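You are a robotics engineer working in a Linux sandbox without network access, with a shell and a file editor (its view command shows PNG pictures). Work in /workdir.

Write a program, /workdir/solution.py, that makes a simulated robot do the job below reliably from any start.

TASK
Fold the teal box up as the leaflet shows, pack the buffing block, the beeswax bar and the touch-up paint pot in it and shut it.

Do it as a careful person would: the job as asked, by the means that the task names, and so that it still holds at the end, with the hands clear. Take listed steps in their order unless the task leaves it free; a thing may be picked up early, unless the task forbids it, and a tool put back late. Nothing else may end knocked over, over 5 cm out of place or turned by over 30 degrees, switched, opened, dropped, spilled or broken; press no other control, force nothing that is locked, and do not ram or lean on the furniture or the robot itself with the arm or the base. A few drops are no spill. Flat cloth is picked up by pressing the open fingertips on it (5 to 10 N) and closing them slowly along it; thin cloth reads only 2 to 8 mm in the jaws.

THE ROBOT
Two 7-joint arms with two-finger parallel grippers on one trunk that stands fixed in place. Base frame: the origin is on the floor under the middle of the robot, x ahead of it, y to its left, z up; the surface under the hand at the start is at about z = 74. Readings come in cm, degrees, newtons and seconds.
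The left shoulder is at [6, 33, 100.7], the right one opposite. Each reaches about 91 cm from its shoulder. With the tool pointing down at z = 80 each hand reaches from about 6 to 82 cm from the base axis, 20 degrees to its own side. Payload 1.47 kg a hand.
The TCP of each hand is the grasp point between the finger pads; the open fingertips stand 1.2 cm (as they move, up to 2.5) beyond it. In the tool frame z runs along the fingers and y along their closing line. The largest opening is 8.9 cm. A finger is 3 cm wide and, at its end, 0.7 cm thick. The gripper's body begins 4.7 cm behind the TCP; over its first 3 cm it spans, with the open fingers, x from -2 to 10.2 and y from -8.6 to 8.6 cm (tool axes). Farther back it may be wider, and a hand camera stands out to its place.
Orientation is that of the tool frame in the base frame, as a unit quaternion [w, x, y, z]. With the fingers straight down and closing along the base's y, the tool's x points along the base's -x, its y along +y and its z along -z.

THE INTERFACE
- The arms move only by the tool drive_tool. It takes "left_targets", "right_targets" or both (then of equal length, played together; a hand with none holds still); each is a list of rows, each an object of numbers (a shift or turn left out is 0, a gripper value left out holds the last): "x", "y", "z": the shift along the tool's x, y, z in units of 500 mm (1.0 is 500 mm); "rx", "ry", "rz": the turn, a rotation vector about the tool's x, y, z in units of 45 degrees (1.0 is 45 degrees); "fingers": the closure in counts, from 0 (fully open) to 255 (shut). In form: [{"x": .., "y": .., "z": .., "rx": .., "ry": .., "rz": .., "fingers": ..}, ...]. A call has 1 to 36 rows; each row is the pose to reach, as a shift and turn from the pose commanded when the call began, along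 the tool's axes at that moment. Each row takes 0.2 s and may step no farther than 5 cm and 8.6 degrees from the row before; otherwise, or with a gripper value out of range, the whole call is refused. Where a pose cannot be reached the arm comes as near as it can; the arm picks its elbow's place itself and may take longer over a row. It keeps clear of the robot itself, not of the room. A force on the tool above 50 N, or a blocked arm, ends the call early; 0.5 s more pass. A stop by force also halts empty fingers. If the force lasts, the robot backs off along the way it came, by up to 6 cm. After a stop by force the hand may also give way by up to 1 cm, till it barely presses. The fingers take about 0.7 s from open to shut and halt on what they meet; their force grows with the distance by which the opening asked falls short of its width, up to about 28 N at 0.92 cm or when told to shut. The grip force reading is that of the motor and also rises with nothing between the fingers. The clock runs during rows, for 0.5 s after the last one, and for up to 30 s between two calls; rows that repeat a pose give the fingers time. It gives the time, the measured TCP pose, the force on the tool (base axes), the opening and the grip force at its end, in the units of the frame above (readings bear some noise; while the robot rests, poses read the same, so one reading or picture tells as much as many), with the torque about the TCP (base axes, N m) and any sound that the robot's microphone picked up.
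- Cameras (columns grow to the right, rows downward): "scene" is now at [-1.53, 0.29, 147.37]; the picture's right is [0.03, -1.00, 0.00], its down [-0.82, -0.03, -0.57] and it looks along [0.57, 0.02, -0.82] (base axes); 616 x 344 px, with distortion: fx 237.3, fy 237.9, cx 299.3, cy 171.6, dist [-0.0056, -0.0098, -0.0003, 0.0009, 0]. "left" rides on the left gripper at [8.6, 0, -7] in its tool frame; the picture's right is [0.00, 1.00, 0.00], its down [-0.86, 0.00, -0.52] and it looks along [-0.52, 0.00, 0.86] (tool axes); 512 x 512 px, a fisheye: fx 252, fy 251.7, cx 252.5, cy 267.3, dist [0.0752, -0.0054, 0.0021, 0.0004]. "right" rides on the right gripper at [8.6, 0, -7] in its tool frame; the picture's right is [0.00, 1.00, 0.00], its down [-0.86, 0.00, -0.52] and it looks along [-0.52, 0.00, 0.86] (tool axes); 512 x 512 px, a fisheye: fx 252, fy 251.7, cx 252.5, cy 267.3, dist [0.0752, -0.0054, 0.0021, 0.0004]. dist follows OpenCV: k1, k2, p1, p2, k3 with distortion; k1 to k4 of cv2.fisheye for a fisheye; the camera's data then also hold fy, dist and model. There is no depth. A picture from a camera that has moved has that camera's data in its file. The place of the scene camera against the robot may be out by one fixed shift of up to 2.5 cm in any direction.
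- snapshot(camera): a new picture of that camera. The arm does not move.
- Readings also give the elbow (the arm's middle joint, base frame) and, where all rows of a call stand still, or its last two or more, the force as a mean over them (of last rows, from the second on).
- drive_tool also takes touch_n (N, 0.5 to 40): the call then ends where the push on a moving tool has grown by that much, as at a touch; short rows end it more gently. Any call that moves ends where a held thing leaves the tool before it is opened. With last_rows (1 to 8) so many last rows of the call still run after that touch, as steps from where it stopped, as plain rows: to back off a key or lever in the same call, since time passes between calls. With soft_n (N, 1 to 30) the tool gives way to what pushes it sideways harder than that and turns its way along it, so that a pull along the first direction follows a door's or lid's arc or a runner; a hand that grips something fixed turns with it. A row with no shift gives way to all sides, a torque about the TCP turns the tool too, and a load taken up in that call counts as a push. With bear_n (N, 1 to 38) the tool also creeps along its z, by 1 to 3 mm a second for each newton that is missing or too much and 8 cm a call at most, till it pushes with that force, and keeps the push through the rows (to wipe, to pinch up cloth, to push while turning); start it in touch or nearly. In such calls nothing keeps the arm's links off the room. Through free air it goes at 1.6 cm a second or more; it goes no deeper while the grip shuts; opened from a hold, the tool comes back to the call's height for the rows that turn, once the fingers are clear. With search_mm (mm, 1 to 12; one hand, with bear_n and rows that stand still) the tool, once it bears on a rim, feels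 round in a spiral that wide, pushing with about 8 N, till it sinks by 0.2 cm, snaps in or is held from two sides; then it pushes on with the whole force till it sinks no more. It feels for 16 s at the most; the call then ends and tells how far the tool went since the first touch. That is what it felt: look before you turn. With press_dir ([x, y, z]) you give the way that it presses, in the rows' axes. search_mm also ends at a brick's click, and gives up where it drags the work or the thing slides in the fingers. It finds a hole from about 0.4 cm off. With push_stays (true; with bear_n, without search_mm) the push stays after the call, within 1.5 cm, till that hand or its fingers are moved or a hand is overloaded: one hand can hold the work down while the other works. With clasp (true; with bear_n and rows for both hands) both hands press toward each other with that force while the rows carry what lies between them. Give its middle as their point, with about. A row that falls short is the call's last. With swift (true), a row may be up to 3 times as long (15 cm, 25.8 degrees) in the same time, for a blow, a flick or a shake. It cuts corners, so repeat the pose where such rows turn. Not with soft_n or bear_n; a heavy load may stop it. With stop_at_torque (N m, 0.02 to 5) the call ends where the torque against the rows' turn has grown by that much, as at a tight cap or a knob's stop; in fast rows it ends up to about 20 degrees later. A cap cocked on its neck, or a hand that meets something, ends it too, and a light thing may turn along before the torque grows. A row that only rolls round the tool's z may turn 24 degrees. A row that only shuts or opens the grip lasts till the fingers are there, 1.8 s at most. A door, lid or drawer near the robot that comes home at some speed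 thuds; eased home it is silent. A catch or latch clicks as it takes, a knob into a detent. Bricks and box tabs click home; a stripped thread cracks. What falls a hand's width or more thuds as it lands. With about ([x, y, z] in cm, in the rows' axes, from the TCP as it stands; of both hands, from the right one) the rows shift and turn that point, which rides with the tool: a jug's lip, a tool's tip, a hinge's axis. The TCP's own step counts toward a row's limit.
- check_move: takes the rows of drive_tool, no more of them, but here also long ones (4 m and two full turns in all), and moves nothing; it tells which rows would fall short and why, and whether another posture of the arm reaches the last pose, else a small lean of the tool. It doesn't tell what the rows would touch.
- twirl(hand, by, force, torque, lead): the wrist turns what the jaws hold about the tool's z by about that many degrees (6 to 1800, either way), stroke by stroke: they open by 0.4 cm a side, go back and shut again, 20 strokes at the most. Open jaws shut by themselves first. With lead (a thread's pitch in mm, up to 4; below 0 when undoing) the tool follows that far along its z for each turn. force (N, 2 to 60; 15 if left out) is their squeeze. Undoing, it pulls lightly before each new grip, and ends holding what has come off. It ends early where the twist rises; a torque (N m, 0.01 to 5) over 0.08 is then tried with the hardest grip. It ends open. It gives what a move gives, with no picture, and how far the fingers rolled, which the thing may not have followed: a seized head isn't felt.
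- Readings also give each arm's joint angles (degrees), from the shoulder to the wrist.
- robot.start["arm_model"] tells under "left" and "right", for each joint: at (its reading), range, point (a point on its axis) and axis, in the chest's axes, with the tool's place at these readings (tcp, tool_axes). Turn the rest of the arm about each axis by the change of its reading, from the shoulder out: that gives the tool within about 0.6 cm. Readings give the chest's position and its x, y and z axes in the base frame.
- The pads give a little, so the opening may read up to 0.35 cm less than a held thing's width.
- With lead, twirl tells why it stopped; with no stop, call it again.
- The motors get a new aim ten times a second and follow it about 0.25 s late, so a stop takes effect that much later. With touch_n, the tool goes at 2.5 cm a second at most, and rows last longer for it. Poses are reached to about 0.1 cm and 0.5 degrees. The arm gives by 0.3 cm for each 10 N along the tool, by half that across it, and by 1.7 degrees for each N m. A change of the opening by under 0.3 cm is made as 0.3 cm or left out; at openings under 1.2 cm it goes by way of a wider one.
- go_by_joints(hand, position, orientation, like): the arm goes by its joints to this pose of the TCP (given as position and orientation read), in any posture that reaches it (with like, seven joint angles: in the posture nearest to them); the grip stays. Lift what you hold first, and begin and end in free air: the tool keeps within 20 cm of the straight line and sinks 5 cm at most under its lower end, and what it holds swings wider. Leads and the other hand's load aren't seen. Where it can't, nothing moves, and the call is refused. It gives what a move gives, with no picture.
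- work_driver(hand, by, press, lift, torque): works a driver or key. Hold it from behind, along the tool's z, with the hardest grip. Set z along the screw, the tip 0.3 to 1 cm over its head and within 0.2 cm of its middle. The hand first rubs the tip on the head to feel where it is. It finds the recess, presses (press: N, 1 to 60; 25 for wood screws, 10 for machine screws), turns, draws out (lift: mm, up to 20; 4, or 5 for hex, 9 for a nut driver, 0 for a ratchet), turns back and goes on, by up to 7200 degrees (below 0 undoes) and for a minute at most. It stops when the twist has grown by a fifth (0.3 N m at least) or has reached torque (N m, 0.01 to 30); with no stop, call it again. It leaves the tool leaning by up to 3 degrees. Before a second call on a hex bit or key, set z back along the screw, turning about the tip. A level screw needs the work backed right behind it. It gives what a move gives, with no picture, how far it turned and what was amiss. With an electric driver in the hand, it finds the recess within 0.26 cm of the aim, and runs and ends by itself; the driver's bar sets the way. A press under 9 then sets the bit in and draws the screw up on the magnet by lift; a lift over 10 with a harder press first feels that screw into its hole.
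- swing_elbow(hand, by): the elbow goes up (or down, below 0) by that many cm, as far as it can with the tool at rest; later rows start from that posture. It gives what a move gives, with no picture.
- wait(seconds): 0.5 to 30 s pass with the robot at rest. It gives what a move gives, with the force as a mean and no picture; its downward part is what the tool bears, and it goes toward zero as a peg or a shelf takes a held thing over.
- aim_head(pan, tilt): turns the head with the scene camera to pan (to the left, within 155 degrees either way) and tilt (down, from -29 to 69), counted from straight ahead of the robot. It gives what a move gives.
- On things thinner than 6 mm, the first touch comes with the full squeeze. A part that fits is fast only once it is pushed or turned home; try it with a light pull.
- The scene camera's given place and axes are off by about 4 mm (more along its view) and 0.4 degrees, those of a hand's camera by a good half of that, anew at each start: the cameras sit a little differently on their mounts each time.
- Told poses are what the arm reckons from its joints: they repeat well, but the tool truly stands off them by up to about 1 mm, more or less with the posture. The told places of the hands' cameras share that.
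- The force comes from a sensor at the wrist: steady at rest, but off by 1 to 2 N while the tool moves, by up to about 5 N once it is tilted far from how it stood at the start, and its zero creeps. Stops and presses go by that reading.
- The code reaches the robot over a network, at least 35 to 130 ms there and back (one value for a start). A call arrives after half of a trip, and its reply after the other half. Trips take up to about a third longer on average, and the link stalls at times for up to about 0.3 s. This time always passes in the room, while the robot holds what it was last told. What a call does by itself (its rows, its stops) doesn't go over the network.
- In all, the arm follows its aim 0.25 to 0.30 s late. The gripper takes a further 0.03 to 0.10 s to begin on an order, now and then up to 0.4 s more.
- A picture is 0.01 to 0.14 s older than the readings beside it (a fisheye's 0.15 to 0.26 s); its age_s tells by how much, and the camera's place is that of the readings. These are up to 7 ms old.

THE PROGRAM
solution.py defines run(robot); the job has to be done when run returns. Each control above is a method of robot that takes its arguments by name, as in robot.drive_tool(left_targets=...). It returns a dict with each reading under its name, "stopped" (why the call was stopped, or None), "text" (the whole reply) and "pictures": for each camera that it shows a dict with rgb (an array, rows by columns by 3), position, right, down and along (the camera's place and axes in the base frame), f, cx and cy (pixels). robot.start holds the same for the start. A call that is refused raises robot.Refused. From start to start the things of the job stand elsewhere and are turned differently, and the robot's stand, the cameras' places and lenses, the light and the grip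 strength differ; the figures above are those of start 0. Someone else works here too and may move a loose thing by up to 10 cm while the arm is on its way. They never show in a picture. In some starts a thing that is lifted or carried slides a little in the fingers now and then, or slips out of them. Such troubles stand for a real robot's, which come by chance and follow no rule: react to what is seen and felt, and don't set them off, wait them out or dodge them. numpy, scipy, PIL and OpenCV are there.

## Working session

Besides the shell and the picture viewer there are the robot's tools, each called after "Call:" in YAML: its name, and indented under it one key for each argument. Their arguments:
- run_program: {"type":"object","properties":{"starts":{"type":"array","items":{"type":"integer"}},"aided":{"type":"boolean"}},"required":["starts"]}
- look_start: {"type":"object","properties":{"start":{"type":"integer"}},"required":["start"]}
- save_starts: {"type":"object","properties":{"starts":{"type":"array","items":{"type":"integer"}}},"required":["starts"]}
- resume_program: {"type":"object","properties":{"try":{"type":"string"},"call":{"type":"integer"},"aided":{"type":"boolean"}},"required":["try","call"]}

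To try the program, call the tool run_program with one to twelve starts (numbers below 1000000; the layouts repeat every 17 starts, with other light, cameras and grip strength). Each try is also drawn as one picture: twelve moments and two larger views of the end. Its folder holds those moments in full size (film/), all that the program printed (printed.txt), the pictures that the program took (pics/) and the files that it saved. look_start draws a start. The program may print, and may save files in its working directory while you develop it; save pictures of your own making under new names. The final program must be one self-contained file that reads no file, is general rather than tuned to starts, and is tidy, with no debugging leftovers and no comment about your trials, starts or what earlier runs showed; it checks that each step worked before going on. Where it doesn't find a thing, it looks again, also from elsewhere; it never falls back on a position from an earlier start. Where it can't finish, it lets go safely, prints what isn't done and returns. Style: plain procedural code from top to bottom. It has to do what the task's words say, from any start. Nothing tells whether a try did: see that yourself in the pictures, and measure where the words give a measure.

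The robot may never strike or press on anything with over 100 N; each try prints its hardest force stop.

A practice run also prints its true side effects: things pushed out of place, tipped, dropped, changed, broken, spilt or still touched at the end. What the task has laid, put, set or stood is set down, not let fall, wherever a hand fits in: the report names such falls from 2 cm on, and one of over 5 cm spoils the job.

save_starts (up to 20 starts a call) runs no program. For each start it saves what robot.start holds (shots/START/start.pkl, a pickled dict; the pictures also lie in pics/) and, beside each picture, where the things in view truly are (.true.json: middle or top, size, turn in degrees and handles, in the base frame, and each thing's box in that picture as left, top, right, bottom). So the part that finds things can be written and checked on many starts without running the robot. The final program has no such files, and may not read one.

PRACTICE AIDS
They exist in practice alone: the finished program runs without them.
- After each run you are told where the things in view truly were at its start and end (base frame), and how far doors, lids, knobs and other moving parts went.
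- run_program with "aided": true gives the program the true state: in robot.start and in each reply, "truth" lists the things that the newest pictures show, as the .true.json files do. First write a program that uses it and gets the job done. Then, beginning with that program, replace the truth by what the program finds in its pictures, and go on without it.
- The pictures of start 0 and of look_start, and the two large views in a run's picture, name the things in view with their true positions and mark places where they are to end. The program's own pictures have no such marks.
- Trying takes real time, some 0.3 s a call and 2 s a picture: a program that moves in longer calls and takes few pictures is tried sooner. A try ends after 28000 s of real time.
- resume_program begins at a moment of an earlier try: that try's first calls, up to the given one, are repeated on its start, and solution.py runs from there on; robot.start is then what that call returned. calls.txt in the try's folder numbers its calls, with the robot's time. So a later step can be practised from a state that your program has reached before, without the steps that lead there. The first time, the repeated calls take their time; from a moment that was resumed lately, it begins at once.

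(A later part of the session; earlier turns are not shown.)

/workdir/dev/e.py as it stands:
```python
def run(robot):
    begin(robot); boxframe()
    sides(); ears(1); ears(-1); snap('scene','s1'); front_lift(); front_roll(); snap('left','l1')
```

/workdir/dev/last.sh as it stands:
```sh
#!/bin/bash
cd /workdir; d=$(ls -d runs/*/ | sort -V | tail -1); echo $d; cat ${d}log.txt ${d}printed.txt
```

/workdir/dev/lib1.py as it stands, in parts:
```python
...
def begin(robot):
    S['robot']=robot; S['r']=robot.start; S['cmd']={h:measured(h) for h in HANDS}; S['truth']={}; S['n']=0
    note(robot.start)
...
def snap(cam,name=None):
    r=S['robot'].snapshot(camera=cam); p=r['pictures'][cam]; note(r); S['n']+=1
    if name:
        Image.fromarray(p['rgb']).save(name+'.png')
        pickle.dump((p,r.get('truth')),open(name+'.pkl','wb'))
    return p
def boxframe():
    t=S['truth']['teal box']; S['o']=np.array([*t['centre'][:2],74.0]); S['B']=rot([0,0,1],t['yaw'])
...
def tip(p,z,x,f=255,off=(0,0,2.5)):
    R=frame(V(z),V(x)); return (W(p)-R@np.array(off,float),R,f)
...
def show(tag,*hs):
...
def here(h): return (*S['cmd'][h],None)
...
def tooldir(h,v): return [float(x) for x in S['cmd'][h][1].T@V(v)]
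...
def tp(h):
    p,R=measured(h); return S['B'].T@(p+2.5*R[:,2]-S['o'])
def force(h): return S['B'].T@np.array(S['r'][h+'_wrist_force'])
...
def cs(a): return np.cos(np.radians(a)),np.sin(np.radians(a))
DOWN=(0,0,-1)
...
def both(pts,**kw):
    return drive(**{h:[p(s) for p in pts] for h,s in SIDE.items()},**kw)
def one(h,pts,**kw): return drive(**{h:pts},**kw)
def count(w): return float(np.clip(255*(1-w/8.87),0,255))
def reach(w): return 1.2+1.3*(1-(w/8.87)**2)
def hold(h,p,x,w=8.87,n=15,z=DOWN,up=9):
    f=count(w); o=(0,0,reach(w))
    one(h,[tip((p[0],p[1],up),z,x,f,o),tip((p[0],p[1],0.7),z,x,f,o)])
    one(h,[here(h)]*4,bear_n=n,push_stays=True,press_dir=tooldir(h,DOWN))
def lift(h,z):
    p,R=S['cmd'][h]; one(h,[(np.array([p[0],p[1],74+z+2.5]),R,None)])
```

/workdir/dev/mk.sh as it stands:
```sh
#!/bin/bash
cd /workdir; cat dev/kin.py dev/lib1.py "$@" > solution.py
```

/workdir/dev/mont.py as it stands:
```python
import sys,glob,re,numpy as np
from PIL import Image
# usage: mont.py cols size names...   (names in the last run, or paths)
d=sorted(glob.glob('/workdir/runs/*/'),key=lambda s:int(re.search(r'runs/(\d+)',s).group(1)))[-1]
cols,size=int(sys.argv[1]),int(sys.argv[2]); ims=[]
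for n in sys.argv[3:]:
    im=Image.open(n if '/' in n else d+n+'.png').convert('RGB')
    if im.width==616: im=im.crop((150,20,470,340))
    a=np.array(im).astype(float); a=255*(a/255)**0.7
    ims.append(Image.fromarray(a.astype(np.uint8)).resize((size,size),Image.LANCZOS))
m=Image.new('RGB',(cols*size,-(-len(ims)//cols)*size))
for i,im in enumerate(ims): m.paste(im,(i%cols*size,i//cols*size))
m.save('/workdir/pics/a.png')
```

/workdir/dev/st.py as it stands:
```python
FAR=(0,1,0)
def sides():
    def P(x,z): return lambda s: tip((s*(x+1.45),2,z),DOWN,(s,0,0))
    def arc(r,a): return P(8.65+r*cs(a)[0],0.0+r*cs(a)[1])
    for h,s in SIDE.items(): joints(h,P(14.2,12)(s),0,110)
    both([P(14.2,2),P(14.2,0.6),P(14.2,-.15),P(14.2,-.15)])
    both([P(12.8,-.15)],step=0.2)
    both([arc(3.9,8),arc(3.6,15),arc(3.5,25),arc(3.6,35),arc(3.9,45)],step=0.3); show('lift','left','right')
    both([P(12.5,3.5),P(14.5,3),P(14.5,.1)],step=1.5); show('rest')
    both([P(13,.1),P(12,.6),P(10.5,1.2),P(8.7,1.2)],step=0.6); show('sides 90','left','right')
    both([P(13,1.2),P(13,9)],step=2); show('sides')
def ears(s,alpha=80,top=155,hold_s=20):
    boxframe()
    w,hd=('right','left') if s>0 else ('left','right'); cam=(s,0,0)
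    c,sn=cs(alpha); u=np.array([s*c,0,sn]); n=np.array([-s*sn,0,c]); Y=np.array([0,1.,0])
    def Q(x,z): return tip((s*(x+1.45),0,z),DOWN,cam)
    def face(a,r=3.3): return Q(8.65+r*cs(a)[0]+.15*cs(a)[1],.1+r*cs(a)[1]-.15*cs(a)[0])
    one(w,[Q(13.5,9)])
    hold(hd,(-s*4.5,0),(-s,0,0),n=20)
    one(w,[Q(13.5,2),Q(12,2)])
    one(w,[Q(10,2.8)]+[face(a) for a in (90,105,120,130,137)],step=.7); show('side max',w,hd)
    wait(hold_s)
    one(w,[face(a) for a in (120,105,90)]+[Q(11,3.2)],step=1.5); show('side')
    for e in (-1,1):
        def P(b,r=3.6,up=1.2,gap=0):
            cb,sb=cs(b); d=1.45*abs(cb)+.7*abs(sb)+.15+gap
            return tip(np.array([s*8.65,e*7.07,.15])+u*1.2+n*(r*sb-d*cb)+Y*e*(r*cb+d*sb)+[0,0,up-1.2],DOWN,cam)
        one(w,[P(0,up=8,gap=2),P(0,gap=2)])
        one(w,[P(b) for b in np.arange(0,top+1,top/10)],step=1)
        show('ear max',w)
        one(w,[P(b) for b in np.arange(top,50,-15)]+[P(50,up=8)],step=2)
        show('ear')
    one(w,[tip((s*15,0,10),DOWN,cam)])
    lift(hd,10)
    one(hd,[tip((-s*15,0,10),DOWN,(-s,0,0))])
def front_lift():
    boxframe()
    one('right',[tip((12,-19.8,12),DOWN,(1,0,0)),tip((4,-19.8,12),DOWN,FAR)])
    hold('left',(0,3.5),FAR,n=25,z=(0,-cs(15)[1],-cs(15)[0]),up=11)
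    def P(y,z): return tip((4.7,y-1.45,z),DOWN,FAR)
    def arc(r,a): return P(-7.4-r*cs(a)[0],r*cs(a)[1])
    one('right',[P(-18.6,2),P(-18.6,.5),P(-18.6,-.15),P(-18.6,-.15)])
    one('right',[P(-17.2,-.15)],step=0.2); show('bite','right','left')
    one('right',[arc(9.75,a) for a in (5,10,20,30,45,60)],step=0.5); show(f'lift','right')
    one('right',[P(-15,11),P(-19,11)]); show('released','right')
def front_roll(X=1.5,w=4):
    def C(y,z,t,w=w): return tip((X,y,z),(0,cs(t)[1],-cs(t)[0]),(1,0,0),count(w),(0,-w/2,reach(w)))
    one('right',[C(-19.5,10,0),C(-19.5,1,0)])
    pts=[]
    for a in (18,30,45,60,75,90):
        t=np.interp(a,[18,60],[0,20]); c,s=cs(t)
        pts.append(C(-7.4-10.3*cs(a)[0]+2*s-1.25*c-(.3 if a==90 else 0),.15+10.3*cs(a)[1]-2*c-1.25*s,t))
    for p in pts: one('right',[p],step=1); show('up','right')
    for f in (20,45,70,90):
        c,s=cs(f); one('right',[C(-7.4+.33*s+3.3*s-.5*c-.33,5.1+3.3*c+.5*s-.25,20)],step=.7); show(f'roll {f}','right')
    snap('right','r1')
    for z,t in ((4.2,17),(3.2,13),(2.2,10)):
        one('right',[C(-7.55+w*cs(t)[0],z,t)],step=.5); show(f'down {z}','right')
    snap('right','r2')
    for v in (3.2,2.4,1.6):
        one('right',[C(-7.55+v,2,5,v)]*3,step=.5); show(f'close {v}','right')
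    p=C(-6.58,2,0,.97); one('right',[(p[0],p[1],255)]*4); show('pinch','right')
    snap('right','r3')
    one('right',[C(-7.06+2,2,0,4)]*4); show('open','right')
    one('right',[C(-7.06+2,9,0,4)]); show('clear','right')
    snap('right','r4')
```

```bash
cd /workdir; dev/last.sh; python3 dev/mont.py 3 420 s1 r1 r2 r3 r4 l1
```

```text
runs/022_start10/
   q left [  9.  -7.   0. 139.   0.  48.  95.] [13.7, -7.0, -4.9, 139.0, -0.8, 47.9, 95.6]
   q right [ 38.   6.  -0. 124.   0.  50. 132.] [31.6, 5.9, 6.1, 124.2, -0.8, 50.1, 132.2]
  5 lift       LS=40 RS=35 box=0.1,0.1,0.1,-94,t0 l:(-13.73,2.02,3.01) F=(-17,-3,9) r:(14.16,2.07,2.68) F=(21,-2,9)
  6 rest       LS=15 RS=13 box=0.1,0.1,0.2,-94,t0
  7 sides 90   LS=138 RS=26 LF=-3 LB=-3 box=-2.5,0.2,0.1,-94,t0 l:(-11.35,2.07,1.40) F=(-22,-0,7) r:(11.86,2.18,1.12) F=(28,-3,10)
  8 sides      LS=71 RS=14 LF=-1 LB=-1 box=-2.6,0.1,0.1,-94,t0
 13 side max   LS=71 RS=14 LF=-1 LB=-1 box=-0.0,0.1,0.1,-94,t0 r:(7.83,-0.05,2.49) F=(0,-0,0) l:(-4.44,0.12,-1.04) F=(-3,-5,20) o=8.91
 15 side       LS=71 RS=14 LF=-1 LB=-1 box=0.1,0.1,0.1,-94,t0
 17 ear max    LS=71 RS=10 LF=-1 RF=-1 LB=-1 box=0.1,0.2,0.1,-94,t0 r:(5.73,-4.58,1.81) F=(0,-0,0)
 18 ear        LS=71 RS=10 LF=-1 RF=-1 LB=-1 box=0.1,0.2,0.1,-94,t0
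 20 ear max    LS=71 RS=10 LF=-1 LB=-1 RB=-1 box=0.1,0.2,0.1,-94,t0 r:(5.83,4.53,1.87) F=(0,-0,0)
 21 ear        LS=71 RS=10 LF=-1 LB=-1 RB=-1 box=0.1,0.2,0.1,-94,t0
 29 side max   LS=139 RS=10 LF=-7 LB=-7 RB=-1 box=-0.2,0.2,0.1,-94,t0 l:(-8.41,-0.09,1.90) F=(-13,-3,8) r:(4.29,0.21,-1.07) F=(6,-3,20) o=8.91
 31 side       LS=84 RS=10 LF=-0 LB=-1 RB=-1 box=-0.1,0.2,0.1,-94,t0
 33 ear max    LS=80 RS=10 LF=162 LB=-1 RB=-0 box=0.1,0.0,0.1,-91,t0 l:(-5.82,-4.63,1.05) F=(1,-0,0)
 34 ear        LS=80 RS=10 LF=84 LB=-1 RB=-0 box=0.1,0.0,0.1,-91,t0
 36 ear max    LS=82 RS=10 LF=84 LB=154 RB=-0 box=0.1,0.0,0.1,-92,t0 l:(-5.77,4.39,1.06) F=(1,1,0)
 37 ear        LS=81 RS=10 LF=84 LB=79 RB=-0 box=0.0,0.0,0.1,-92,t0
 47 bite       LS=81 RS=10 LF=83 LB=79 RB=-0 box=0.1,0.2,0.1,-92,t0 r:(4.74,-19.06,-0.07) F=(1,-6,4) l:(0.08,3.40,-0.65) F=(-2,-6,24) o=8.91
 48 lift       LS=81 RS=10 LF=83 LB=79 RB=-0 FW=1 WT=-0 box=0.1,0.4,0.1,-91,t0 r:(4.74,-13.74,8.54) F=(0,-0,0)
 49 released   LS=81 RS=10 LF=83 LB=79 RB=-0 FW=1 WT=-0 box=0.1,0.4,0.1,-91,t0 r:(4.78,-20.52,11.00) F=(-1,0,-0)
 51 up         LS=81 RS=10 LF=83 LB=79 RB=-0 FW=1 WT=-0 box=0.1,0.4,0.1,-91,t0 r:(1.53,-20.44,1.10) F=(-0,-0,0) o=4.0
 52 up         LS=81 RS=10 LF=83 LB=79 RB=-0 FW=1 WT=-0 box=0.1,0.4,0.1,-91,t0 r:(1.52,-19.37,2.80) F=(-0,-0,0) o=4.0
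 53 up         LS=81 RS=10 LF=83 LB=79 RB=-0 FW=1 WT=-0 box=0.1,0.4,0.1,-91,t0 r:(1.55,-17.35,4.58) F=(-0,0,0) o=4.0
 54 up         LS=81 RS=10 LF=83 LB=79 RB=-0 FW=1 WT=-0 box=0.1,0.4,0.1,-91,t0 r:(1.61,-14.85,5.89) F=(-0,-0,0) o=4.0
 55 up         LS=81 RS=10 LF=83 LB=79 RB=-0 FW=1 WT=-0 box=0.1,0.4,0.1,-91,t0 r:(1.48,-12.41,6.90) F=(-0,-0,0) o=4.0
 56 up         LS=81 RS=10 LF=83 LB=79 RB=-0 FW=1 WT=-0 box=0.1,0.4,0.1,-91,t0 r:(1.56,-9.98,7.31) F=(-0,-0,0) o=4.0
 57 roll 20    LS=81 RS=10 LF=83 LB=79 RB=-0 FW=1 WT=-0 box=0.1,0.4,0.1,-91,t0 r:(1.54,-8.82,7.18) F=(-0,-0,0) o=4.0
 58 roll 45    LS=81 RS=10 LF=83 LB=79 RB=-0 FW=1 WT=-0 box=0.1,0.4,0.1,-91,t0 r:(1.56,-7.37,6.61) F=(-0,-0,0) o=4.0
 59 roll 70    LS=81 RS=10 LF=83 LB=79 RB=-0 FW=1 WT=-0 box=0.1,0.4,0.1,-91,t0 r:(1.52,-6.35,5.58) F=(-0,-0,0) o=4.0
 60 roll 90    LS=81 RS=10 LF=83 LB=79 RB=-0 FW=1 WT=-0 box=0.1,0.4,0.1,-91,t0 r:(1.52,-5.95,4.46) F=(-0,-0,0) o=4.0
 62 down 4.2   LS=81 RS=10 LF=83 LB=79 RB=-0 FW=1 WT=-0 box=0.1,0.4,0.1,-91,t0 r:(1.55,-5.58,3.38) F=(-0,-0,0) o=4.0
 63 down 3.2   LS=81 RS=10 LF=83 LB=79 RB=-0 FW=1 WT=-0 box=0.1,0.4,0.1,-91,t0 r:(1.47,-5.57,2.51) F=(-0,-0,0) o=4.0
 64 down 2.2   LS=81 RS=10 LF=83 LB=79 RB=-0 FW=1 WT=-0 box=0.1,0.4,0.1,-91,t0 r:(1.54,-5.60,1.60) F=(-0,-0,0) o=4.0
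 66 close 3.2  LS=81 RS=10 LF=83 LB=79 RB=-0 FW=1 WT=-0 box=0.1,0.4,0.1,-91,t0 r:(1.59,-5.95,1.77) F=(-0,-0,0) o=3.21
 67 close 2.4  LS=81 RS=10 LF=83 LB=79 RB=-0 FW=1 WT=-0 box=0.1,0.4,0.1,-91,t0 r:(1.49,-6.38,1.79) F=(-0,0,-0) o=2.4
 68 close 1.6  LS=81 RS=10 LF=83 LB=79 RB=-0 FW=1 WT=-0 box=0.1,0.4,0.1,-91,t0 r:(1.52,-6.82,1.90) F=(-0,-0,-0) o=1.59
 69 pinch      LS=81 RS=10 LF=83 LB=79 RB=-0 FW=1 WT=-0 box=0.1,0.4,0.1,-91,t0 r:(1.51,-7.12,2.00) F=(-0,-0,0)
 71 open       LS=81 RS=10 LF=83 LB=79 RB=-0 FW=1 WT=-0 box=0.1,0.4,0.1,-91,t0 r:(1.50,-7.13,1.74) F=(-0,-0,-0) o=4.0
 72 clear      LS=81 RS=10 LF=83 LB=79 RB=-0 FW=1 WT=-0 box=0.1,0.4,0.1,-91,t0 r:(1.61,-7.13,8.78) F=(0,-0,-0) o=4.0
```

View /workdir/pics/a.png

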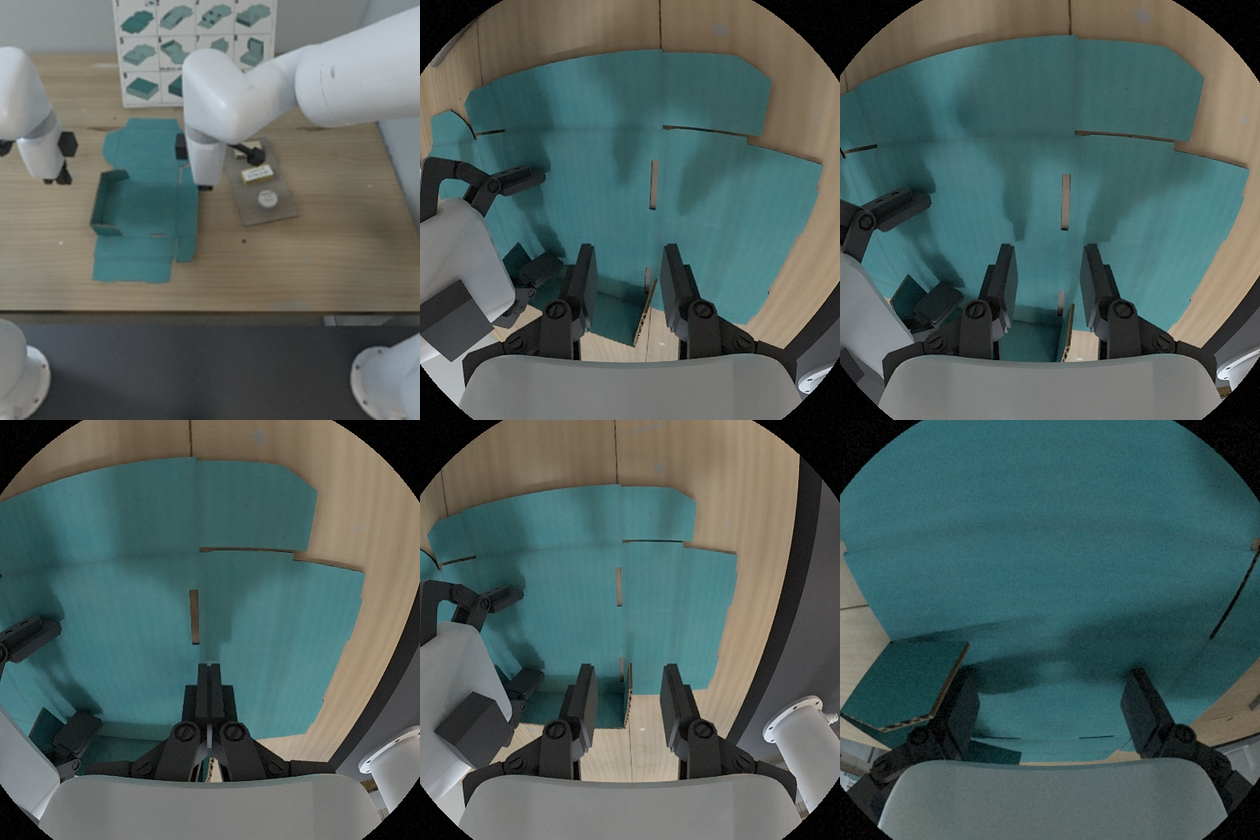

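```bash
cd /workdir
python3 - <<'EOF'
s=open('dev/lib1.py').read()
s=s.replace("def reach(w): return 1.2+1.3*(1-(w/8.87)**2)","def reach(w): return np.sqrt(30.25-(w/2-.8)**2)-2.941")
s=s.replace("""    one(h,[here(h)]*4,bear_n=n,push_stays=True,press_dir=tooldir(h,DOWN))
""","""    one(h,[tip((p[0],p[1]-n*.012,.25+1.45*np.hypot(z[0],z[1])-n/22),z,x,f,o)],step=.4)
""").replace("tip((p[0],p[1],0.7),z,x,f,o)])","tip((p[0],p[1],1.0),z,x,f,o)])")
open('dev/lib1.py','w').write(s)
s=open('dev/st.py').read()
a=s.index("    both([arc(3.9,8)"); b=s.index("def ears")
s=s[:a]+"""    both([arc(3.9,8),arc(3.6,15),arc(3.5,25),arc(3.6,35),arc(3.9,45),arc(4.15,60),arc(4.3,75)],step=0.3); show('lift','left','right')
    both([P(10.3,5.3),P(12,5.5),P(13.5,8)],step=1); show('rest')
"""+s[b:]
s=s.replace("""    one(w,[Q(13.5,2),Q(12,2)])
    one(w,[Q(10,2.8)]+[face(a) for a in (90,105,120,130,137)],step=.7)""","""    one(w,[Q(14,1),Q(13,1)])
    one(w,[Q(8.65+4.7*cs(a)[0],4.8*cs(a)[1]-1.7) for a in (35,45,60,75)]+[face(a) for a in (90,105,120,131)],step=.7)""")
s=s.replace("Q(13.5,9)","Q(14,9)")
s=s.replace("P(-17.2,-.15)","P(-17.0,-.15)").replace("[arc(9.75,a) for a in (5,10,20,30,45,60)],step=0.5","[arc(9.5,a) for a in (5,10,20,30,45,60,70)],step=0.4")
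s=s.replace("one('right',[P(-15,11),P(-19,11)])","one('right',[P(-12,11.5),P(-19,11)])")
open('dev/st.py','w').write(s)
EOF
dev/mk.sh dev/st.py dev/e.py
```

```text
(no output)
```

Call:
run_program:
  starts: [10]
  aided: true

```text
start 10: the program ran to its end; ended at 180 s after 71 calls; force stops 0; side effects: care box is still touched; picture: runs/023_start10/film.png
truly, at the start (base frame, cm): teal box middle [42.3, 11.4, 74.1], turned -94.0 degrees; buffing block middle [59.4, -12.2, 75.9], turned 97.0 degrees; teal box inside top [42.5, 11.4, 74.3], turned -94.0 degrees; beeswax bar middle [51.5, -13.9, 75.9], turned 108.0 degrees; touch-up paint pot middle [43.7, -15.5, 76.1], turned 102.0 degrees; teal box left back ear middle [52.8, 21.8, 74.1], turned to 0.0 degrees (shut 90.0, open 0.0); teal box left side middle [43.1, 22.4, 74.1], turned to 0.0 degrees (shut 90.0, open 0.0); teal box back wall middle [52.1, 10.7, 74.1], turned to -0.0 degrees (shut 90.0, open 0.0); teal box left lid wing middle [62.4, 20.1, 74.1], turned to 0.0 degrees (shut 90.0, open 0.0); teal box left front ear middle [33.1, 23.1, 74.1], turned to -0.0 degrees (shut 90.0, open 0.0); teal box lid middle [61.4, 10.1, 74.1], turned to 0.0 degrees (shut 90.0, open 0.0); teal box front wall middle [32.5, 12.1, 74.1], turned to -0.0 degrees (shut 90.0, open 0.0); small goods board middle [51.5, -13.9, 74.4], turned 102.0 degrees; teal box wall top middle [29.8, 12.2, 74.1], turned to -0.0 degrees (shut 90.0, open 0.0); teal box right back ear middle [51.3, -0.3, 74.1], turned to 0.0 degrees (shut 90.0, open 0.0); teal box right side middle [41.6, 0.4, 74.1], turned to 0.0 degrees (shut 90.0, open 0.0)
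truly, at the end (base frame, cm): teal box middle [42.9, 11.3, 74.1], turned -93.0 degrees; teal box inside top [43.1, 11.3, 74.3], turned -93.0 degrees; touch-up paint pot middle [43.7, -15.5, 76.1], turned 102.0 degrees; teal box back wall middle [52.7, 10.7, 74.1], turned to 0.2 degrees (shut 90.0, open 0.0); teal box right back ear middle [50.0, 4.0, 77.3], turned to 79.2 degrees (shut 90.0, open 0.0); teal box left back ear middle [51.0, 17.7, 77.2], turned to 76.5 degrees (shut 90.0, open 0.0); teal box right front ear middle [34.8, 5.1, 77.3], turned to 77.3 degrees (shut 90.0, open 0.0); teal box front wall middle [33.1, 11.9, 74.2], turned to 1.4 degrees (shut 90.0, open 0.0); teal box right side middle [42.3, 1.9, 76.4], turned to 71.1 degrees (shut 90.0, open 0.0); teal box left side middle [43.5, 20.7, 76.5], turned to 73.3 degrees (shut 90.0, open 0.0); teal box left front ear middle [35.6, 18.4, 77.3], turned to 77.1 degrees (shut 90.0, open 0.0); teal box wall top middle [30.4, 12.1, 74.3], turned to 3.2 degrees (shut 90.0, open 0.0); teal box inner wall middle [27.7, 12.2, 74.5], turned to -1.5 degrees (shut 90.0, open 0.0); teal box lid middle [62.0, 10.2, 74.2], turned to -0.2 degrees (shut 90.0, open 0.0); teal box right lid wing middle [61.7, 0.2, 74.2], turned to 0.1 degrees (shut 90.0, open 0.0); teal box left lid wing middle [62.9, 20.2, 74.2], turned to 0.0 degrees (shut 90.0, open 0.0)
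truly, parts that move: teal box left back ear turns from 90 (shut) to 0 (open) degrees: 0 at the start, 0 to 149.7 on the way, 76.5 at the end; teal box left side turns from 90 (shut) to 0 (open) degrees: 0 at the start, 0 to 130.5 on the way, 73.3 at the end; teal box back wall turns from 90 (shut) to 0 (open) degrees: -0 at the start, -0 to 0.2 on the way, 0.2 at the end; teal box left lid wing turns from 90 (shut) to 0 (open) degrees: 0 at the start, 0 to 0 on the way, 0 at the end; teal box left front ear turns from 90 (shut) to 0 (open) degrees: -0 at the start, -0 to 150.9 on the way, 77.1 at the end; teal box lid turns from 90 (shut) to 0 (open) degrees: 0 at the start, -0.2 to 0 on the way, -0.2 at the end; teal box front wall turns from 90 (shut) to 0 (open) degrees: -0 at the start, -0 to 1.4 on the way, 1.4 at the end; teal box wall top turns from 90 (shut) to 0 (open) degrees: -0 at the start, -0 to 3.2 on the way, 3.2 at the end
```

```bash
cd /workdir; dev/last.sh; python3 dev/mont.py 3 340 s1 r1 r2 r3 r4 l1
```

```text
runs/023_start10/
   q left [  9.  -7.   0. 139.   0.  48.  95.] [12.7, -6.9, -3.7, 139.1, -0.8, 47.8, 95.4]
   q right [ 38.   6.  -0. 124.   0.  50. 132.] [31.3, 5.7, 6.4, 124.4, -1.0, 50.0, 132.2]
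  5 lift       LS=73 RS=78 box=0.1,0.1,0.1,-94,t0 l:(-11.55,2.02,4.55) F=(-7,-3,12) r:(11.30,2.09,4.67) F=(6,-2,11)
  6 rest       LS=34 RS=36 box=0.1,0.1,0.2,-94,t0
 11 side max   LS=34 RS=128 box=0.0,0.0,0.1,-94,t0 r:(8.16,-0.07,2.76) F=(4,-1,1) l:(-4.46,-0.05,-1.03) F=(-2,-4,20) o=8.91
 13 side       LS=34 RS=76 box=-0.0,0.1,0.1,-94,t0
 15 ear max    LS=34 RS=72 RF=151 box=-0.0,0.1,0.1,-94,t0 r:(5.80,-4.50,1.95) F=(-0,-1,0)
 16 ear        LS=34 RS=72 RF=78 box=-0.0,0.1,0.1,-94,t0
 18 ear max    LS=34 RS=72 RF=78 RB=154 box=-0.0,0.1,0.1,-94,t0 r:(5.83,4.50,1.88) F=(-0,0,0)
 19 ear        LS=34 RS=71 RF=78 RB=79 box=-0.0,0.1,0.1,-94,t0
 27 side max   LS=130 RS=71 RF=78 RB=79 box=-0.1,-0.0,0.1,-94,t0 l:(-8.21,-0.02,2.73) F=(-4,-1,1) r:(4.43,-0.04,-1.03) F=(6,-2,16) o=8.91
 29 side       LS=78 RS=71 RF=78 RB=79 box=-0.1,-0.0,0.1,-94,t0
 31 ear max    LS=75 RS=71 LF=151 RF=78 RB=79 box=-0.2,-0.0,0.1,-94,t0 l:(-5.79,-4.48,1.86) F=(1,-1,0)
 32 ear        LS=72 RS=71 LF=77 RF=78 RB=79 box=-0.2,-0.0,0.1,-94,t0
 34 ear max    LS=74 RS=71 LF=77 RF=77 LB=150 RB=79 box=-0.2,-0.0,0.1,-94,t0 l:(-5.82,4.52,1.92) F=(1,0,0)
 35 ear        LS=73 RS=71 LF=77 RF=77 LB=77 RB=79 box=-0.2,0.1,0.1,-94,t0
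 44 bite       LS=73 RS=71 LF=77 RF=77 LB=77 RB=79 box=-0.0,0.2,0.1,-94,t0 r:(4.71,-19.04,-0.05) F=(2,-10,5) l:(0.10,3.34,-0.68) F=(-2,-2,21) o=8.91
 45 lift       LS=73 RS=71 LF=77 RF=77 LB=76 RB=79 FW=1 WT=3 IW=-2 box=0.1,0.4,0.1,-93,t0 r:(4.70,-12.12,8.96) F=(0,0,0)
 46 released   LS=73 RS=71 LF=77 RF=77 LB=76 RB=79 FW=1 WT=3 IW=-2 box=0.1,0.4,0.1,-93,t0 r:(4.77,-20.46,11.07) F=(0,0,0)
 48 up         LS=73 RS=71 LF=77 RF=77 LB=76 RB=79 FW=1 WT=3 IW=-2 box=0.1,0.4,0.1,-93,t0 r:(1.42,-20.46,1.31) F=(0,-0,0) o=4.0
 49 up         LS=73 RS=71 LF=77 RF=77 LB=76 RB=79 FW=1 WT=3 IW=-2 box=0.1,0.4,0.1,-93,t0 r:(1.47,-19.33,3.03) F=(0,-0,1) o=4.0
 50 up         LS=73 RS=71 LF=77 RF=77 LB=76 RB=79 FW=1 WT=3 IW=-2 box=0.1,0.4,0.1,-93,t0 r:(1.46,-17.47,4.69) F=(-0,-0,-0) o=4.0
 51 up         LS=73 RS=71 LF=77 RF=77 LB=76 RB=79 FW=1 WT=3 IW=-2 box=0.1,0.4,0.1,-93,t0 r:(1.52,-14.86,6.01) F=(-0,-0,0) o=4.0
 52 up         LS=73 RS=71 LF=77 RF=77 LB=76 RB=79 FW=1 WT=3 IW=-2 box=0.1,0.4,0.1,-93,t0 r:(1.52,-12.44,7.08) F=(-0,-0,-0) o=4.0
 53 up         LS=73 RS=71 LF=77 RF=77 LB=76 RB=79 FW=1 WT=3 IW=-2 box=0.1,0.4,0.1,-93,t0 r:(1.48,-10.09,7.47) F=(-0,-1,0) o=4.0
 54 roll 20    LS=73 RS=71 LF=77 RF=77 LB=76 RB=79 FW=1 WT=3 IW=-2 box=0.1,0.4,0.1,-93,t0 r:(1.53,-8.86,7.42) F=(-0,-0,0) o=4.0
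 55 roll 45    LS=73 RS=71 LF=77 RF=77 LB=76 RB=79 FW=1 WT=3 IW=-2 box=0.1,0.4,0.1,-93,t0 r:(1.48,-7.38,6.80) F=(0,0,0) o=4.0
 56 roll 70    LS=73 RS=71 LF=77 RF=77 LB=76 RB=79 FW=1 WT=3 IW=-2 box=0.1,0.4,0.1,-93,t0 r:(1.52,-6.36,5.73) F=(-0,-1,0) o=4.0
 57 roll 90    LS=73 RS=71 LF=77 RF=77 LB=76 RB=79 FW=1 WT=3 IW=-2 box=0.1,0.4,0.1,-93,t0 r:(1.51,-6.02,4.60) F=(-0,-0,0) o=4.0
 59 down 4.2   LS=73 RS=71 LF=77 RF=77 LB=76 RB=79 FW=1 WT=3 IW=-2 box=0.1,0.4,0.1,-93,t0 r:(1.51,-5.62,3.60) F=(-0,-0,0) o=4.0
 60 down 3.2   LS=73 RS=71 LF=77 RF=77 LB=76 RB=79 FW=1 WT=3 IW=-2 box=0.1,0.4,0.1,-93,t0 r:(1.46,-5.59,2.69) F=(-0,-0,0) o=4.0
 61 down 2.2   LS=73 RS=71 LF=77 RF=77 LB=76 RB=79 FW=1 WT=3 IW=-2 box=0.1,0.4,0.1,-93,t0 r:(1.45,-5.62,1.80) F=(-0,-0,0) o=4.0
 63 close 3.2  LS=73 RS=71 LF=77 RF=77 LB=76 RB=79 FW=1 WT=3 IW=-2 box=0.1,0.4,0.1,-93,t0 r:(1.49,-5.97,1.95) F=(-0,-0,-0) o=3.21
 64 close 2.4  LS=73 RS=71 LF=77 RF=77 LB=76 RB=79 FW=1 WT=3 IW=-2 box=0.1,0.4,0.1,-93,t0 r:(1.50,-6.37,2.00) F=(-0,-0,-0) o=2.4
 65 close 1.6  LS=73 RS=71 LF=77 RF=77 LB=76 RB=79 FW=1 WT=3 IW=-2 box=0.1,0.4,0.1,-93,t0 r:(1.54,-6.74,1.99) F=(0,-0,0) o=1.59
 66 pinch      LS=73 RS=71 LF=77 RF=77 LB=76 RB=79 FW=1 WT=3 IW=-2 box=0.1,0.4,0.1,-93,t0 r:(1.50,-7.12,2.10) F=(0,0,-0)
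 68 open       LS=73 RS=71 LF=77 RF=77 LB=76 RB=79 FW=1 WT=3 IW=-2 box=0.1,0.4,0.1,-93,t0 r:(1.48,-7.06,1.94) F=(0,-0,0) o=4.0
   ! 69 right hand out of reach, approached as far as the arm can: row 2 (row 2: the arm would meet the other arm; short by 1.9 cm and 0.0 degrees)
 69 clear      LS=73 RS=71 LF=77 RF=77 LB=76 RB=79 FW=1 WT=3 IW=-2 box=0.1,0.4,0.1,-93,t0 r:(1.45,-7.08,7.09) F=(-0,-0,-0) o=4.0
```

View /workdir/pics/a.png

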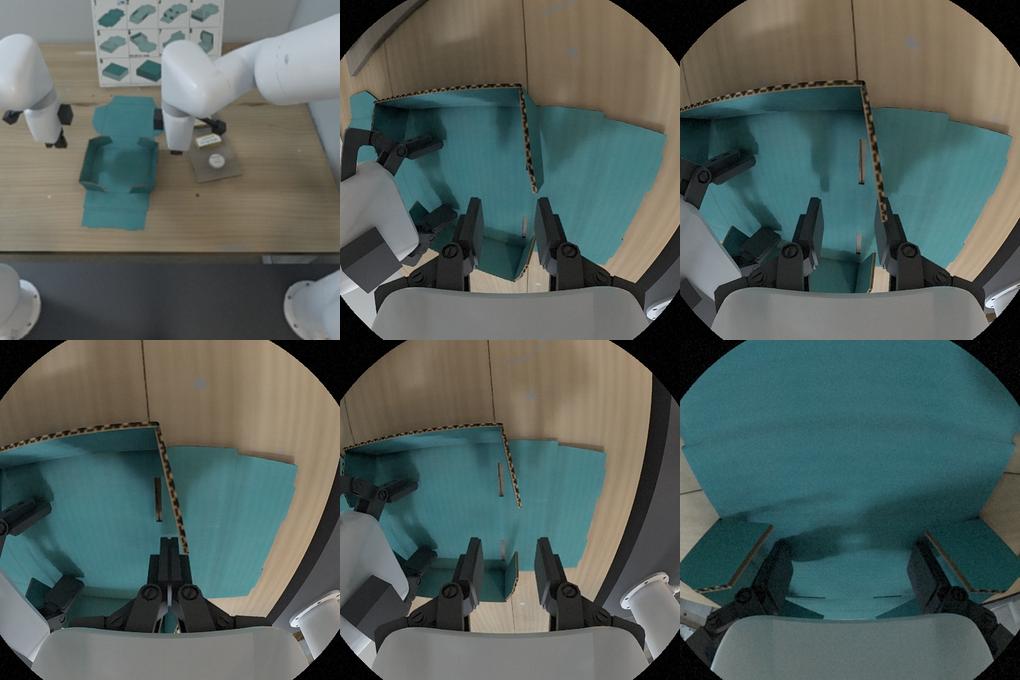

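```bash
cd /workdir
python3 - <<'EOF'
s=open('dev/st.py').read()
a=s.index("    def P(y,z): return tip((4.7"); b=s.index("def front_roll")
s=s[:a]+"""    def P(y,z): return tip((4.7,y-1.45,z),DOWN,FAR)
    for attempt in range(5):
        one('right',[P(-18.6,2),P(-18.6,.5),P(-18.6,-.1),P(-18.6,-.1)])
        one('right',[P(-16,-.1)],step=0.2,touch_n=3); y=tp('right')[1]+1.45; show('edge','right')
        def arc(r,a): return P(y+10.3-r*cs(a)[0],r*cs(a)[1])
        one('right',[P(y+.45,-.1)],step=0.2); show('bite','right','left')
        one('right',[arc(9.85,a) for a in (5,10,20,30,45)],step=0.5); show(f'lift','right')
        if force('right')[1]<-1.5: break
        one('right',[P(-18.6,7)])
    one('right',[arc(9.85,a) for a in (60,70)],step=0.5); show(f'lift','right')
    one('right',[P(-12,11.5),P(-19,11)]); show('released','right')
"""+s[b:]
s=s.replace("one('right',[C(-7.06+2,9,0,4)])","one('right',[C(-7.06+2,6.5,8,4),C(-9,10,8,4)])")
open('dev/st.py','w').write(s)
EOF
cat > dev/e.py <<'EOF'
def run(robot):
    begin(robot); boxframe()
    front_lift(); front_roll(); snap('left','l1')
EOF
dev/mk.sh dev/st.py dev/e.py; sed -n 36,41p runs/023_start10/calls.txt
```

```text
36 127.3 s drive_tool
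37 128.6 s drive_tool
38 129.8 s drive_tool
39 129.9 s snapshot
40 134.3 s drive_tool
41 138.2 s drive_tool
```

Call:
resume_program:
  try: "runs/023_start10"
  call: 38
  aided: true

```text
start 10: the program ran to its end; ended at 219 s after 55 calls; force stops 0; side effects: care box is still touched; picture: runs/024_start10/film.png
truly, at the start (base frame, cm): teal box middle [42.3, 11.4, 74.1], turned -94.0 degrees; buffing block middle [59.4, -12.2, 75.9], turned 97.0 degrees; teal box inside top [42.5, 11.4, 74.3], turned -94.0 degrees; beeswax bar middle [51.5, -13.9, 75.9], turned 108.0 degrees; touch-up paint pot middle [43.7, -15.5, 76.1], turned 102.0 degrees; teal box left back ear middle [52.8, 21.8, 74.1], turned to 0.0 degrees (shut 90.0, open 0.0); teal box left side middle [43.1, 22.4, 74.1], turned to 0.0 degrees (shut 90.0, open 0.0); teal box back wall middle [52.1, 10.7, 74.1], turned to -0.0 degrees (shut 90.0, open 0.0); teal box left lid wing middle [62.4, 20.1, 74.1], turned to 0.0 degrees (shut 90.0, open 0.0); teal box left front ear middle [33.1, 23.1, 74.1], turned to -0.0 degrees (shut 90.0, open 0.0); teal box lid middle [61.4, 10.1, 74.1], turned to 0.0 degrees (shut 90.0, open 0.0); teal box front wall middle [32.5, 12.1, 74.1], turned to -0.0 degrees (shut 90.0, open 0.0); small goods board middle [51.5, -13.9, 74.4], turned 102.0 degrees; teal box wall top middle [29.8, 12.2, 74.1], turned to -0.0 degrees (shut 90.0, open 0.0); teal box right back ear middle [51.3, -0.3, 74.1], turned to 0.0 degrees (shut 90.0, open 0.0); teal box right side middle [41.6, 0.4, 74.1], turned to 0.0 degrees (shut 90.0, open 0.0)
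truly, at the end (base frame, cm): teal box middle [42.6, 11.4, 74.1], turned -94.0 degrees; buffing block middle [59.4, -12.2, 75.9], turned 97.0 degrees; teal box inside top [42.8, 11.4, 74.3], turned -94.0 degrees; beeswax bar middle [51.5, -13.9, 75.9], turned 108.0 degrees; touch-up paint pot middle [43.7, -15.5, 76.1], turned 102.0 degrees; teal box back wall middle [52.4, 10.8, 74.1], turned to 0.0 degrees (shut 90.0, open 0.0); teal box left back ear middle [50.8, 17.7, 77.2], turned to 76.5 degrees (shut 90.0, open 0.0); teal box right back ear middle [49.8, 4.0, 77.3], turned to 79.2 degrees (shut 90.0, open 0.0); teal box left side middle [43.2, 20.7, 76.5], turned to 73.3 degrees (shut 90.0, open 0.0); teal box right side middle [42.1, 1.9, 76.4], turned to 71.1 degrees (shut 90.0, open 0.0); teal box right front ear middle [34.5, 5.1, 77.3], turned to 77.3 degrees (shut 90.0, open 0.0); teal box wall top middle [30.1, 12.1, 74.2], turned to -0.0 degrees (shut 90.0, open 0.0); teal box front wall middle [32.8, 12.0, 74.2], turned to 0.0 degrees (shut 90.0, open 0.0); teal box inner wall middle [27.4, 12.3, 74.2], turned to -0.0 degrees (shut 90.0, open 0.0); teal box left front ear middle [35.3, 18.4, 77.3], turned to 77.1 degrees (shut 90.0, open 0.0); teal box lid middle [61.7, 10.2, 74.1], turned to -0.0 degrees (shut 90.0, open 0.0)
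truly, parts that move: teal box left back ear turns from 90 (shut) to 0 (open) degrees: 0 at the start, 0 to 149.7 on the way, 76.5 at the end; teal box left side turns from 90 (shut) to 0 (open) degrees: 0 at the start, 0 to 130.5 on the way, 73.3 at the end; teal box back wall turns from 90 (shut) to 0 (open) degrees: -0 at the start, -0 to 0.1 on the way, 0 at the end; teal box left lid wing turns from 90 (shut) to 0 (open) degrees: 0 at the start, 0 to 0 on the way, 0 at the end; teal box left front ear turns from 90 (shut) to 0 (open) degrees: -0 at the start, -0 to 150.9 on the way, 77.1 at the end; teal box lid turns from 90 (shut) to 0 (open) degrees: 0 at the start, -0.1 to 0 on the way, -0 at the end; teal box front wall turns from 90 (shut) to 0 (open) degrees: -0 at the start, -0 to -0 on the way, 0 at the end; teal box wall top turns from 90 (shut) to 0 (open) degrees: -0 at the start, -0 to -0 on the way, -0 at the end
```

```bash
cd /workdir; dev/last.sh; python3 dev/mont.py 3 340 r1 r2 r3 r4 l1
```

```text
runs/024_start10/
  5 edge       LS=73 RS=71 LF=77 RF=77 LB=77 RB=79 box=-0.0,0.1,0.1,-94,t0 r:(4.77,-19.81,-0.03) F=(-0,-0,0)
  6 bite       LS=73 RS=71 LF=77 RF=77 LB=77 RB=79 box=-0.0,0.1,0.1,-94,t0 r:(4.68,-19.42,-0.05) F=(0,-1,2) l:(0.02,3.22,-0.57) F=(-0,-1,3) o=8.88
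  7 lift       LS=73 RS=71 LF=77 RF=77 LB=77 RB=79 box=-0.0,0.1,0.1,-94,t0 r:(4.64,-16.52,6.92) F=(-0,-0,0)
 10 edge       LS=73 RS=71 LF=77 RF=77 LB=77 RB=79 box=-0.0,0.1,0.1,-94,t0 r:(4.71,-20.09,-0.05) F=(0,0,0)
 11 bite       LS=73 RS=71 LF=77 RF=77 LB=77 RB=79 box=-0.0,0.1,0.1,-94,t0 r:(4.67,-19.65,-0.07) F=(-0,-2,2) l:(0.02,3.23,-0.55) F=(0,0,1) o=8.88
 12 lift       LS=73 RS=71 LF=77 RF=77 LB=77 RB=79 box=-0.0,0.1,0.1,-94,t0 r:(4.67,-16.70,6.89) F=(0,-0,0)
 15 edge       LS=73 RS=71 LF=77 RF=77 LB=77 RB=79 box=-0.0,0.1,0.1,-94,t0 r:(4.62,-19.88,-0.07) F=(0,2,3)
 16 bite       LS=73 RS=71 LF=77 RF=77 LB=76 RB=79 box=-0.0,0.1,0.1,-94,t0 r:(4.77,-19.64,-0.08) F=(-0,-2,3) l:(0.02,3.24,-0.55) F=(1,0,1) o=8.88
 17 lift       LS=73 RS=71 LF=77 RF=77 LB=76 RB=79 box=-0.0,0.1,0.1,-94,t0 r:(4.79,-16.65,6.87) F=(0,-0,-0)
 20 edge       LS=73 RS=71 LF=77 RF=77 LB=76 RB=79 box=-0.0,0.1,0.1,-94,t0 r:(4.70,-20.11,-0.05) F=(1,1,3)
 21 bite       LS=73 RS=71 LF=77 RF=77 LB=76 RB=79 box=-0.0,0.1,0.1,-94,t0 r:(4.67,-19.91,-0.04) F=(0,-3,5) l:(0.02,3.23,-0.55) F=(0,0,1) o=8.88
 22 lift       LS=73 RS=71 LF=77 RF=77 LB=76 RB=79 box=-0.0,0.1,0.1,-94,t0 r:(4.75,-16.79,6.85) F=(0,-0,0)
 25 edge       LS=73 RS=71 LF=77 RF=77 LB=76 RB=79 box=-0.0,0.1,0.1,-94,t0 r:(4.69,-19.93,-0.04) F=(0,1,3)
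 26 bite       LS=73 RS=71 LF=77 RF=77 LB=76 RB=79 box=-0.0,0.1,0.1,-94,t0 r:(4.67,-19.84,-0.06) F=(1,-4,8) l:(0.02,3.23,-0.55) F=(0,0,1) o=8.88
 27 lift       LS=73 RS=71 LF=77 RF=77 LB=76 RB=79 box=-0.0,0.1,0.1,-94,t0 r:(4.75,-16.66,6.73) F=(-0,-0,-0)
 29 lift       LS=73 RS=71 LF=77 RF=77 LB=76 RB=79 box=-0.0,0.1,0.1,-94,t0 r:(4.76,-13.04,9.00) F=(-0,-0,-0)
 30 released   LS=73 RS=71 LF=77 RF=77 LB=76 RB=79 box=-0.0,0.1,0.1,-94,t0 r:(4.81,-20.49,10.83) F=(0,-0,-0)
 32 up         LS=73 RS=71 LF=77 RF=77 LB=76 RB=79 box=-0.0,0.1,0.1,-94,t0 r:(1.59,-20.57,1.02) F=(-0,-0,0) o=4.0
 33 up         LS=73 RS=71 LF=77 RF=77 LB=76 RB=79 box=-0.0,0.1,0.1,-94,t0 r:(1.63,-19.42,2.67) F=(-0,-0,-0) o=4.0
 34 up         LS=73 RS=71 LF=77 RF=77 LB=76 RB=79 box=-0.0,0.1,0.1,-94,t0 r:(1.55,-17.47,4.45) F=(0,-0,0) o=4.0
 35 up         LS=73 RS=71 LF=77 RF=77 LB=76 RB=79 box=-0.0,0.1,0.1,-94,t0 r:(1.57,-15.02,5.76) F=(-0,-1,-0) o=4.0
 36 up         LS=73 RS=71 LF=77 RF=77 LB=76 RB=79 box=-0.0,0.1,0.1,-94,t0 r:(1.59,-12.50,6.80) F=(-0,-1,0) o=4.0
 37 up         LS=73 RS=71 LF=77 RF=77 LB=76 RB=79 box=-0.0,0.1,0.1,-94,t0 r:(1.53,-10.16,7.13) F=(-0,-0,0) o=4.0
 38 roll 20    LS=73 RS=71 LF=77 RF=77 LB=76 RB=79 box=-0.0,0.1,0.1,-94,t0 r:(1.52,-8.93,7.14) F=(-0,-0,0) o=4.0
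 39 roll 45    LS=73 RS=71 LF=77 RF=77 LB=76 RB=79 box=-0.0,0.1,0.1,-94,t0 r:(1.57,-7.45,6.53) F=(-0,-0,0) o=4.0
 40 roll 70    LS=73 RS=71 LF=77 RF=77 LB=76 RB=79 box=-0.0,0.1,0.1,-94,t0 r:(1.51,-6.47,5.38) F=(-0,-0,0) o=4.0
 41 roll 90    LS=73 RS=71 LF=77 RF=77 LB=76 RB=79 box=-0.0,0.1,0.1,-94,t0 r:(1.56,-6.06,4.35) F=(-0,-0,0) o=4.0
 43 down 4.2   LS=73 RS=71 LF=77 RF=77 LB=76 RB=79 box=-0.0,0.1,0.1,-94,t0 r:(1.56,-5.71,3.26) F=(-0,-0,0) o=4.0
 44 down 3.2   LS=73 RS=71 LF=77 RF=77 LB=76 RB=79 box=-0.0,0.1,0.1,-94,t0 r:(1.50,-5.70,2.36) F=(0,0,0) o=4.0
 45 down 2.2   LS=73 RS=71 LF=77 RF=77 LB=76 RB=79 box=-0.0,0.1,0.1,-94,t0 r:(1.46,-5.72,1.53) F=(-0,0,0) o=4.0
 47 close 3.2  LS=73 RS=71 LF=77 RF=77 LB=76 RB=79 box=-0.0,0.1,0.1,-94,t0 r:(1.53,-6.02,1.59) F=(-0,-0,0) o=3.21
 48 close 2.4  LS=73 RS=71 LF=77 RF=77 LB=76 RB=79 box=-0.0,0.1,0.1,-94,t0 r:(1.58,-6.42,1.69) F=(-0,-0,0) o=2.4
 49 close 1.6  LS=73 RS=71 LF=77 RF=77 LB=76 RB=79 box=-0.0,0.1,0.1,-94,t0 r:(1.50,-6.83,1.70) F=(-0,-0,0) o=1.59
 50 pinch      LS=73 RS=71 LF=77 RF=77 LB=76 RB=79 box=-0.0,0.1,0.1,-94,t0 r:(1.52,-7.21,1.78) F=(-0,-0,-0)
 52 open       LS=73 RS=71 LF=77 RF=77 LB=76 RB=79 box=-0.0,0.1,0.1,-94,t0 r:(1.53,-7.21,1.68) F=(-0,-0,0) o=4.0
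 53 clear      LS=73 RS=71 LF=77 RF=77 LB=76 RB=79 box=-0.0,0.1,0.1,-94,t0 r:(1.60,-11.08,9.30) F=(-0,0,-0) o=4.0
```

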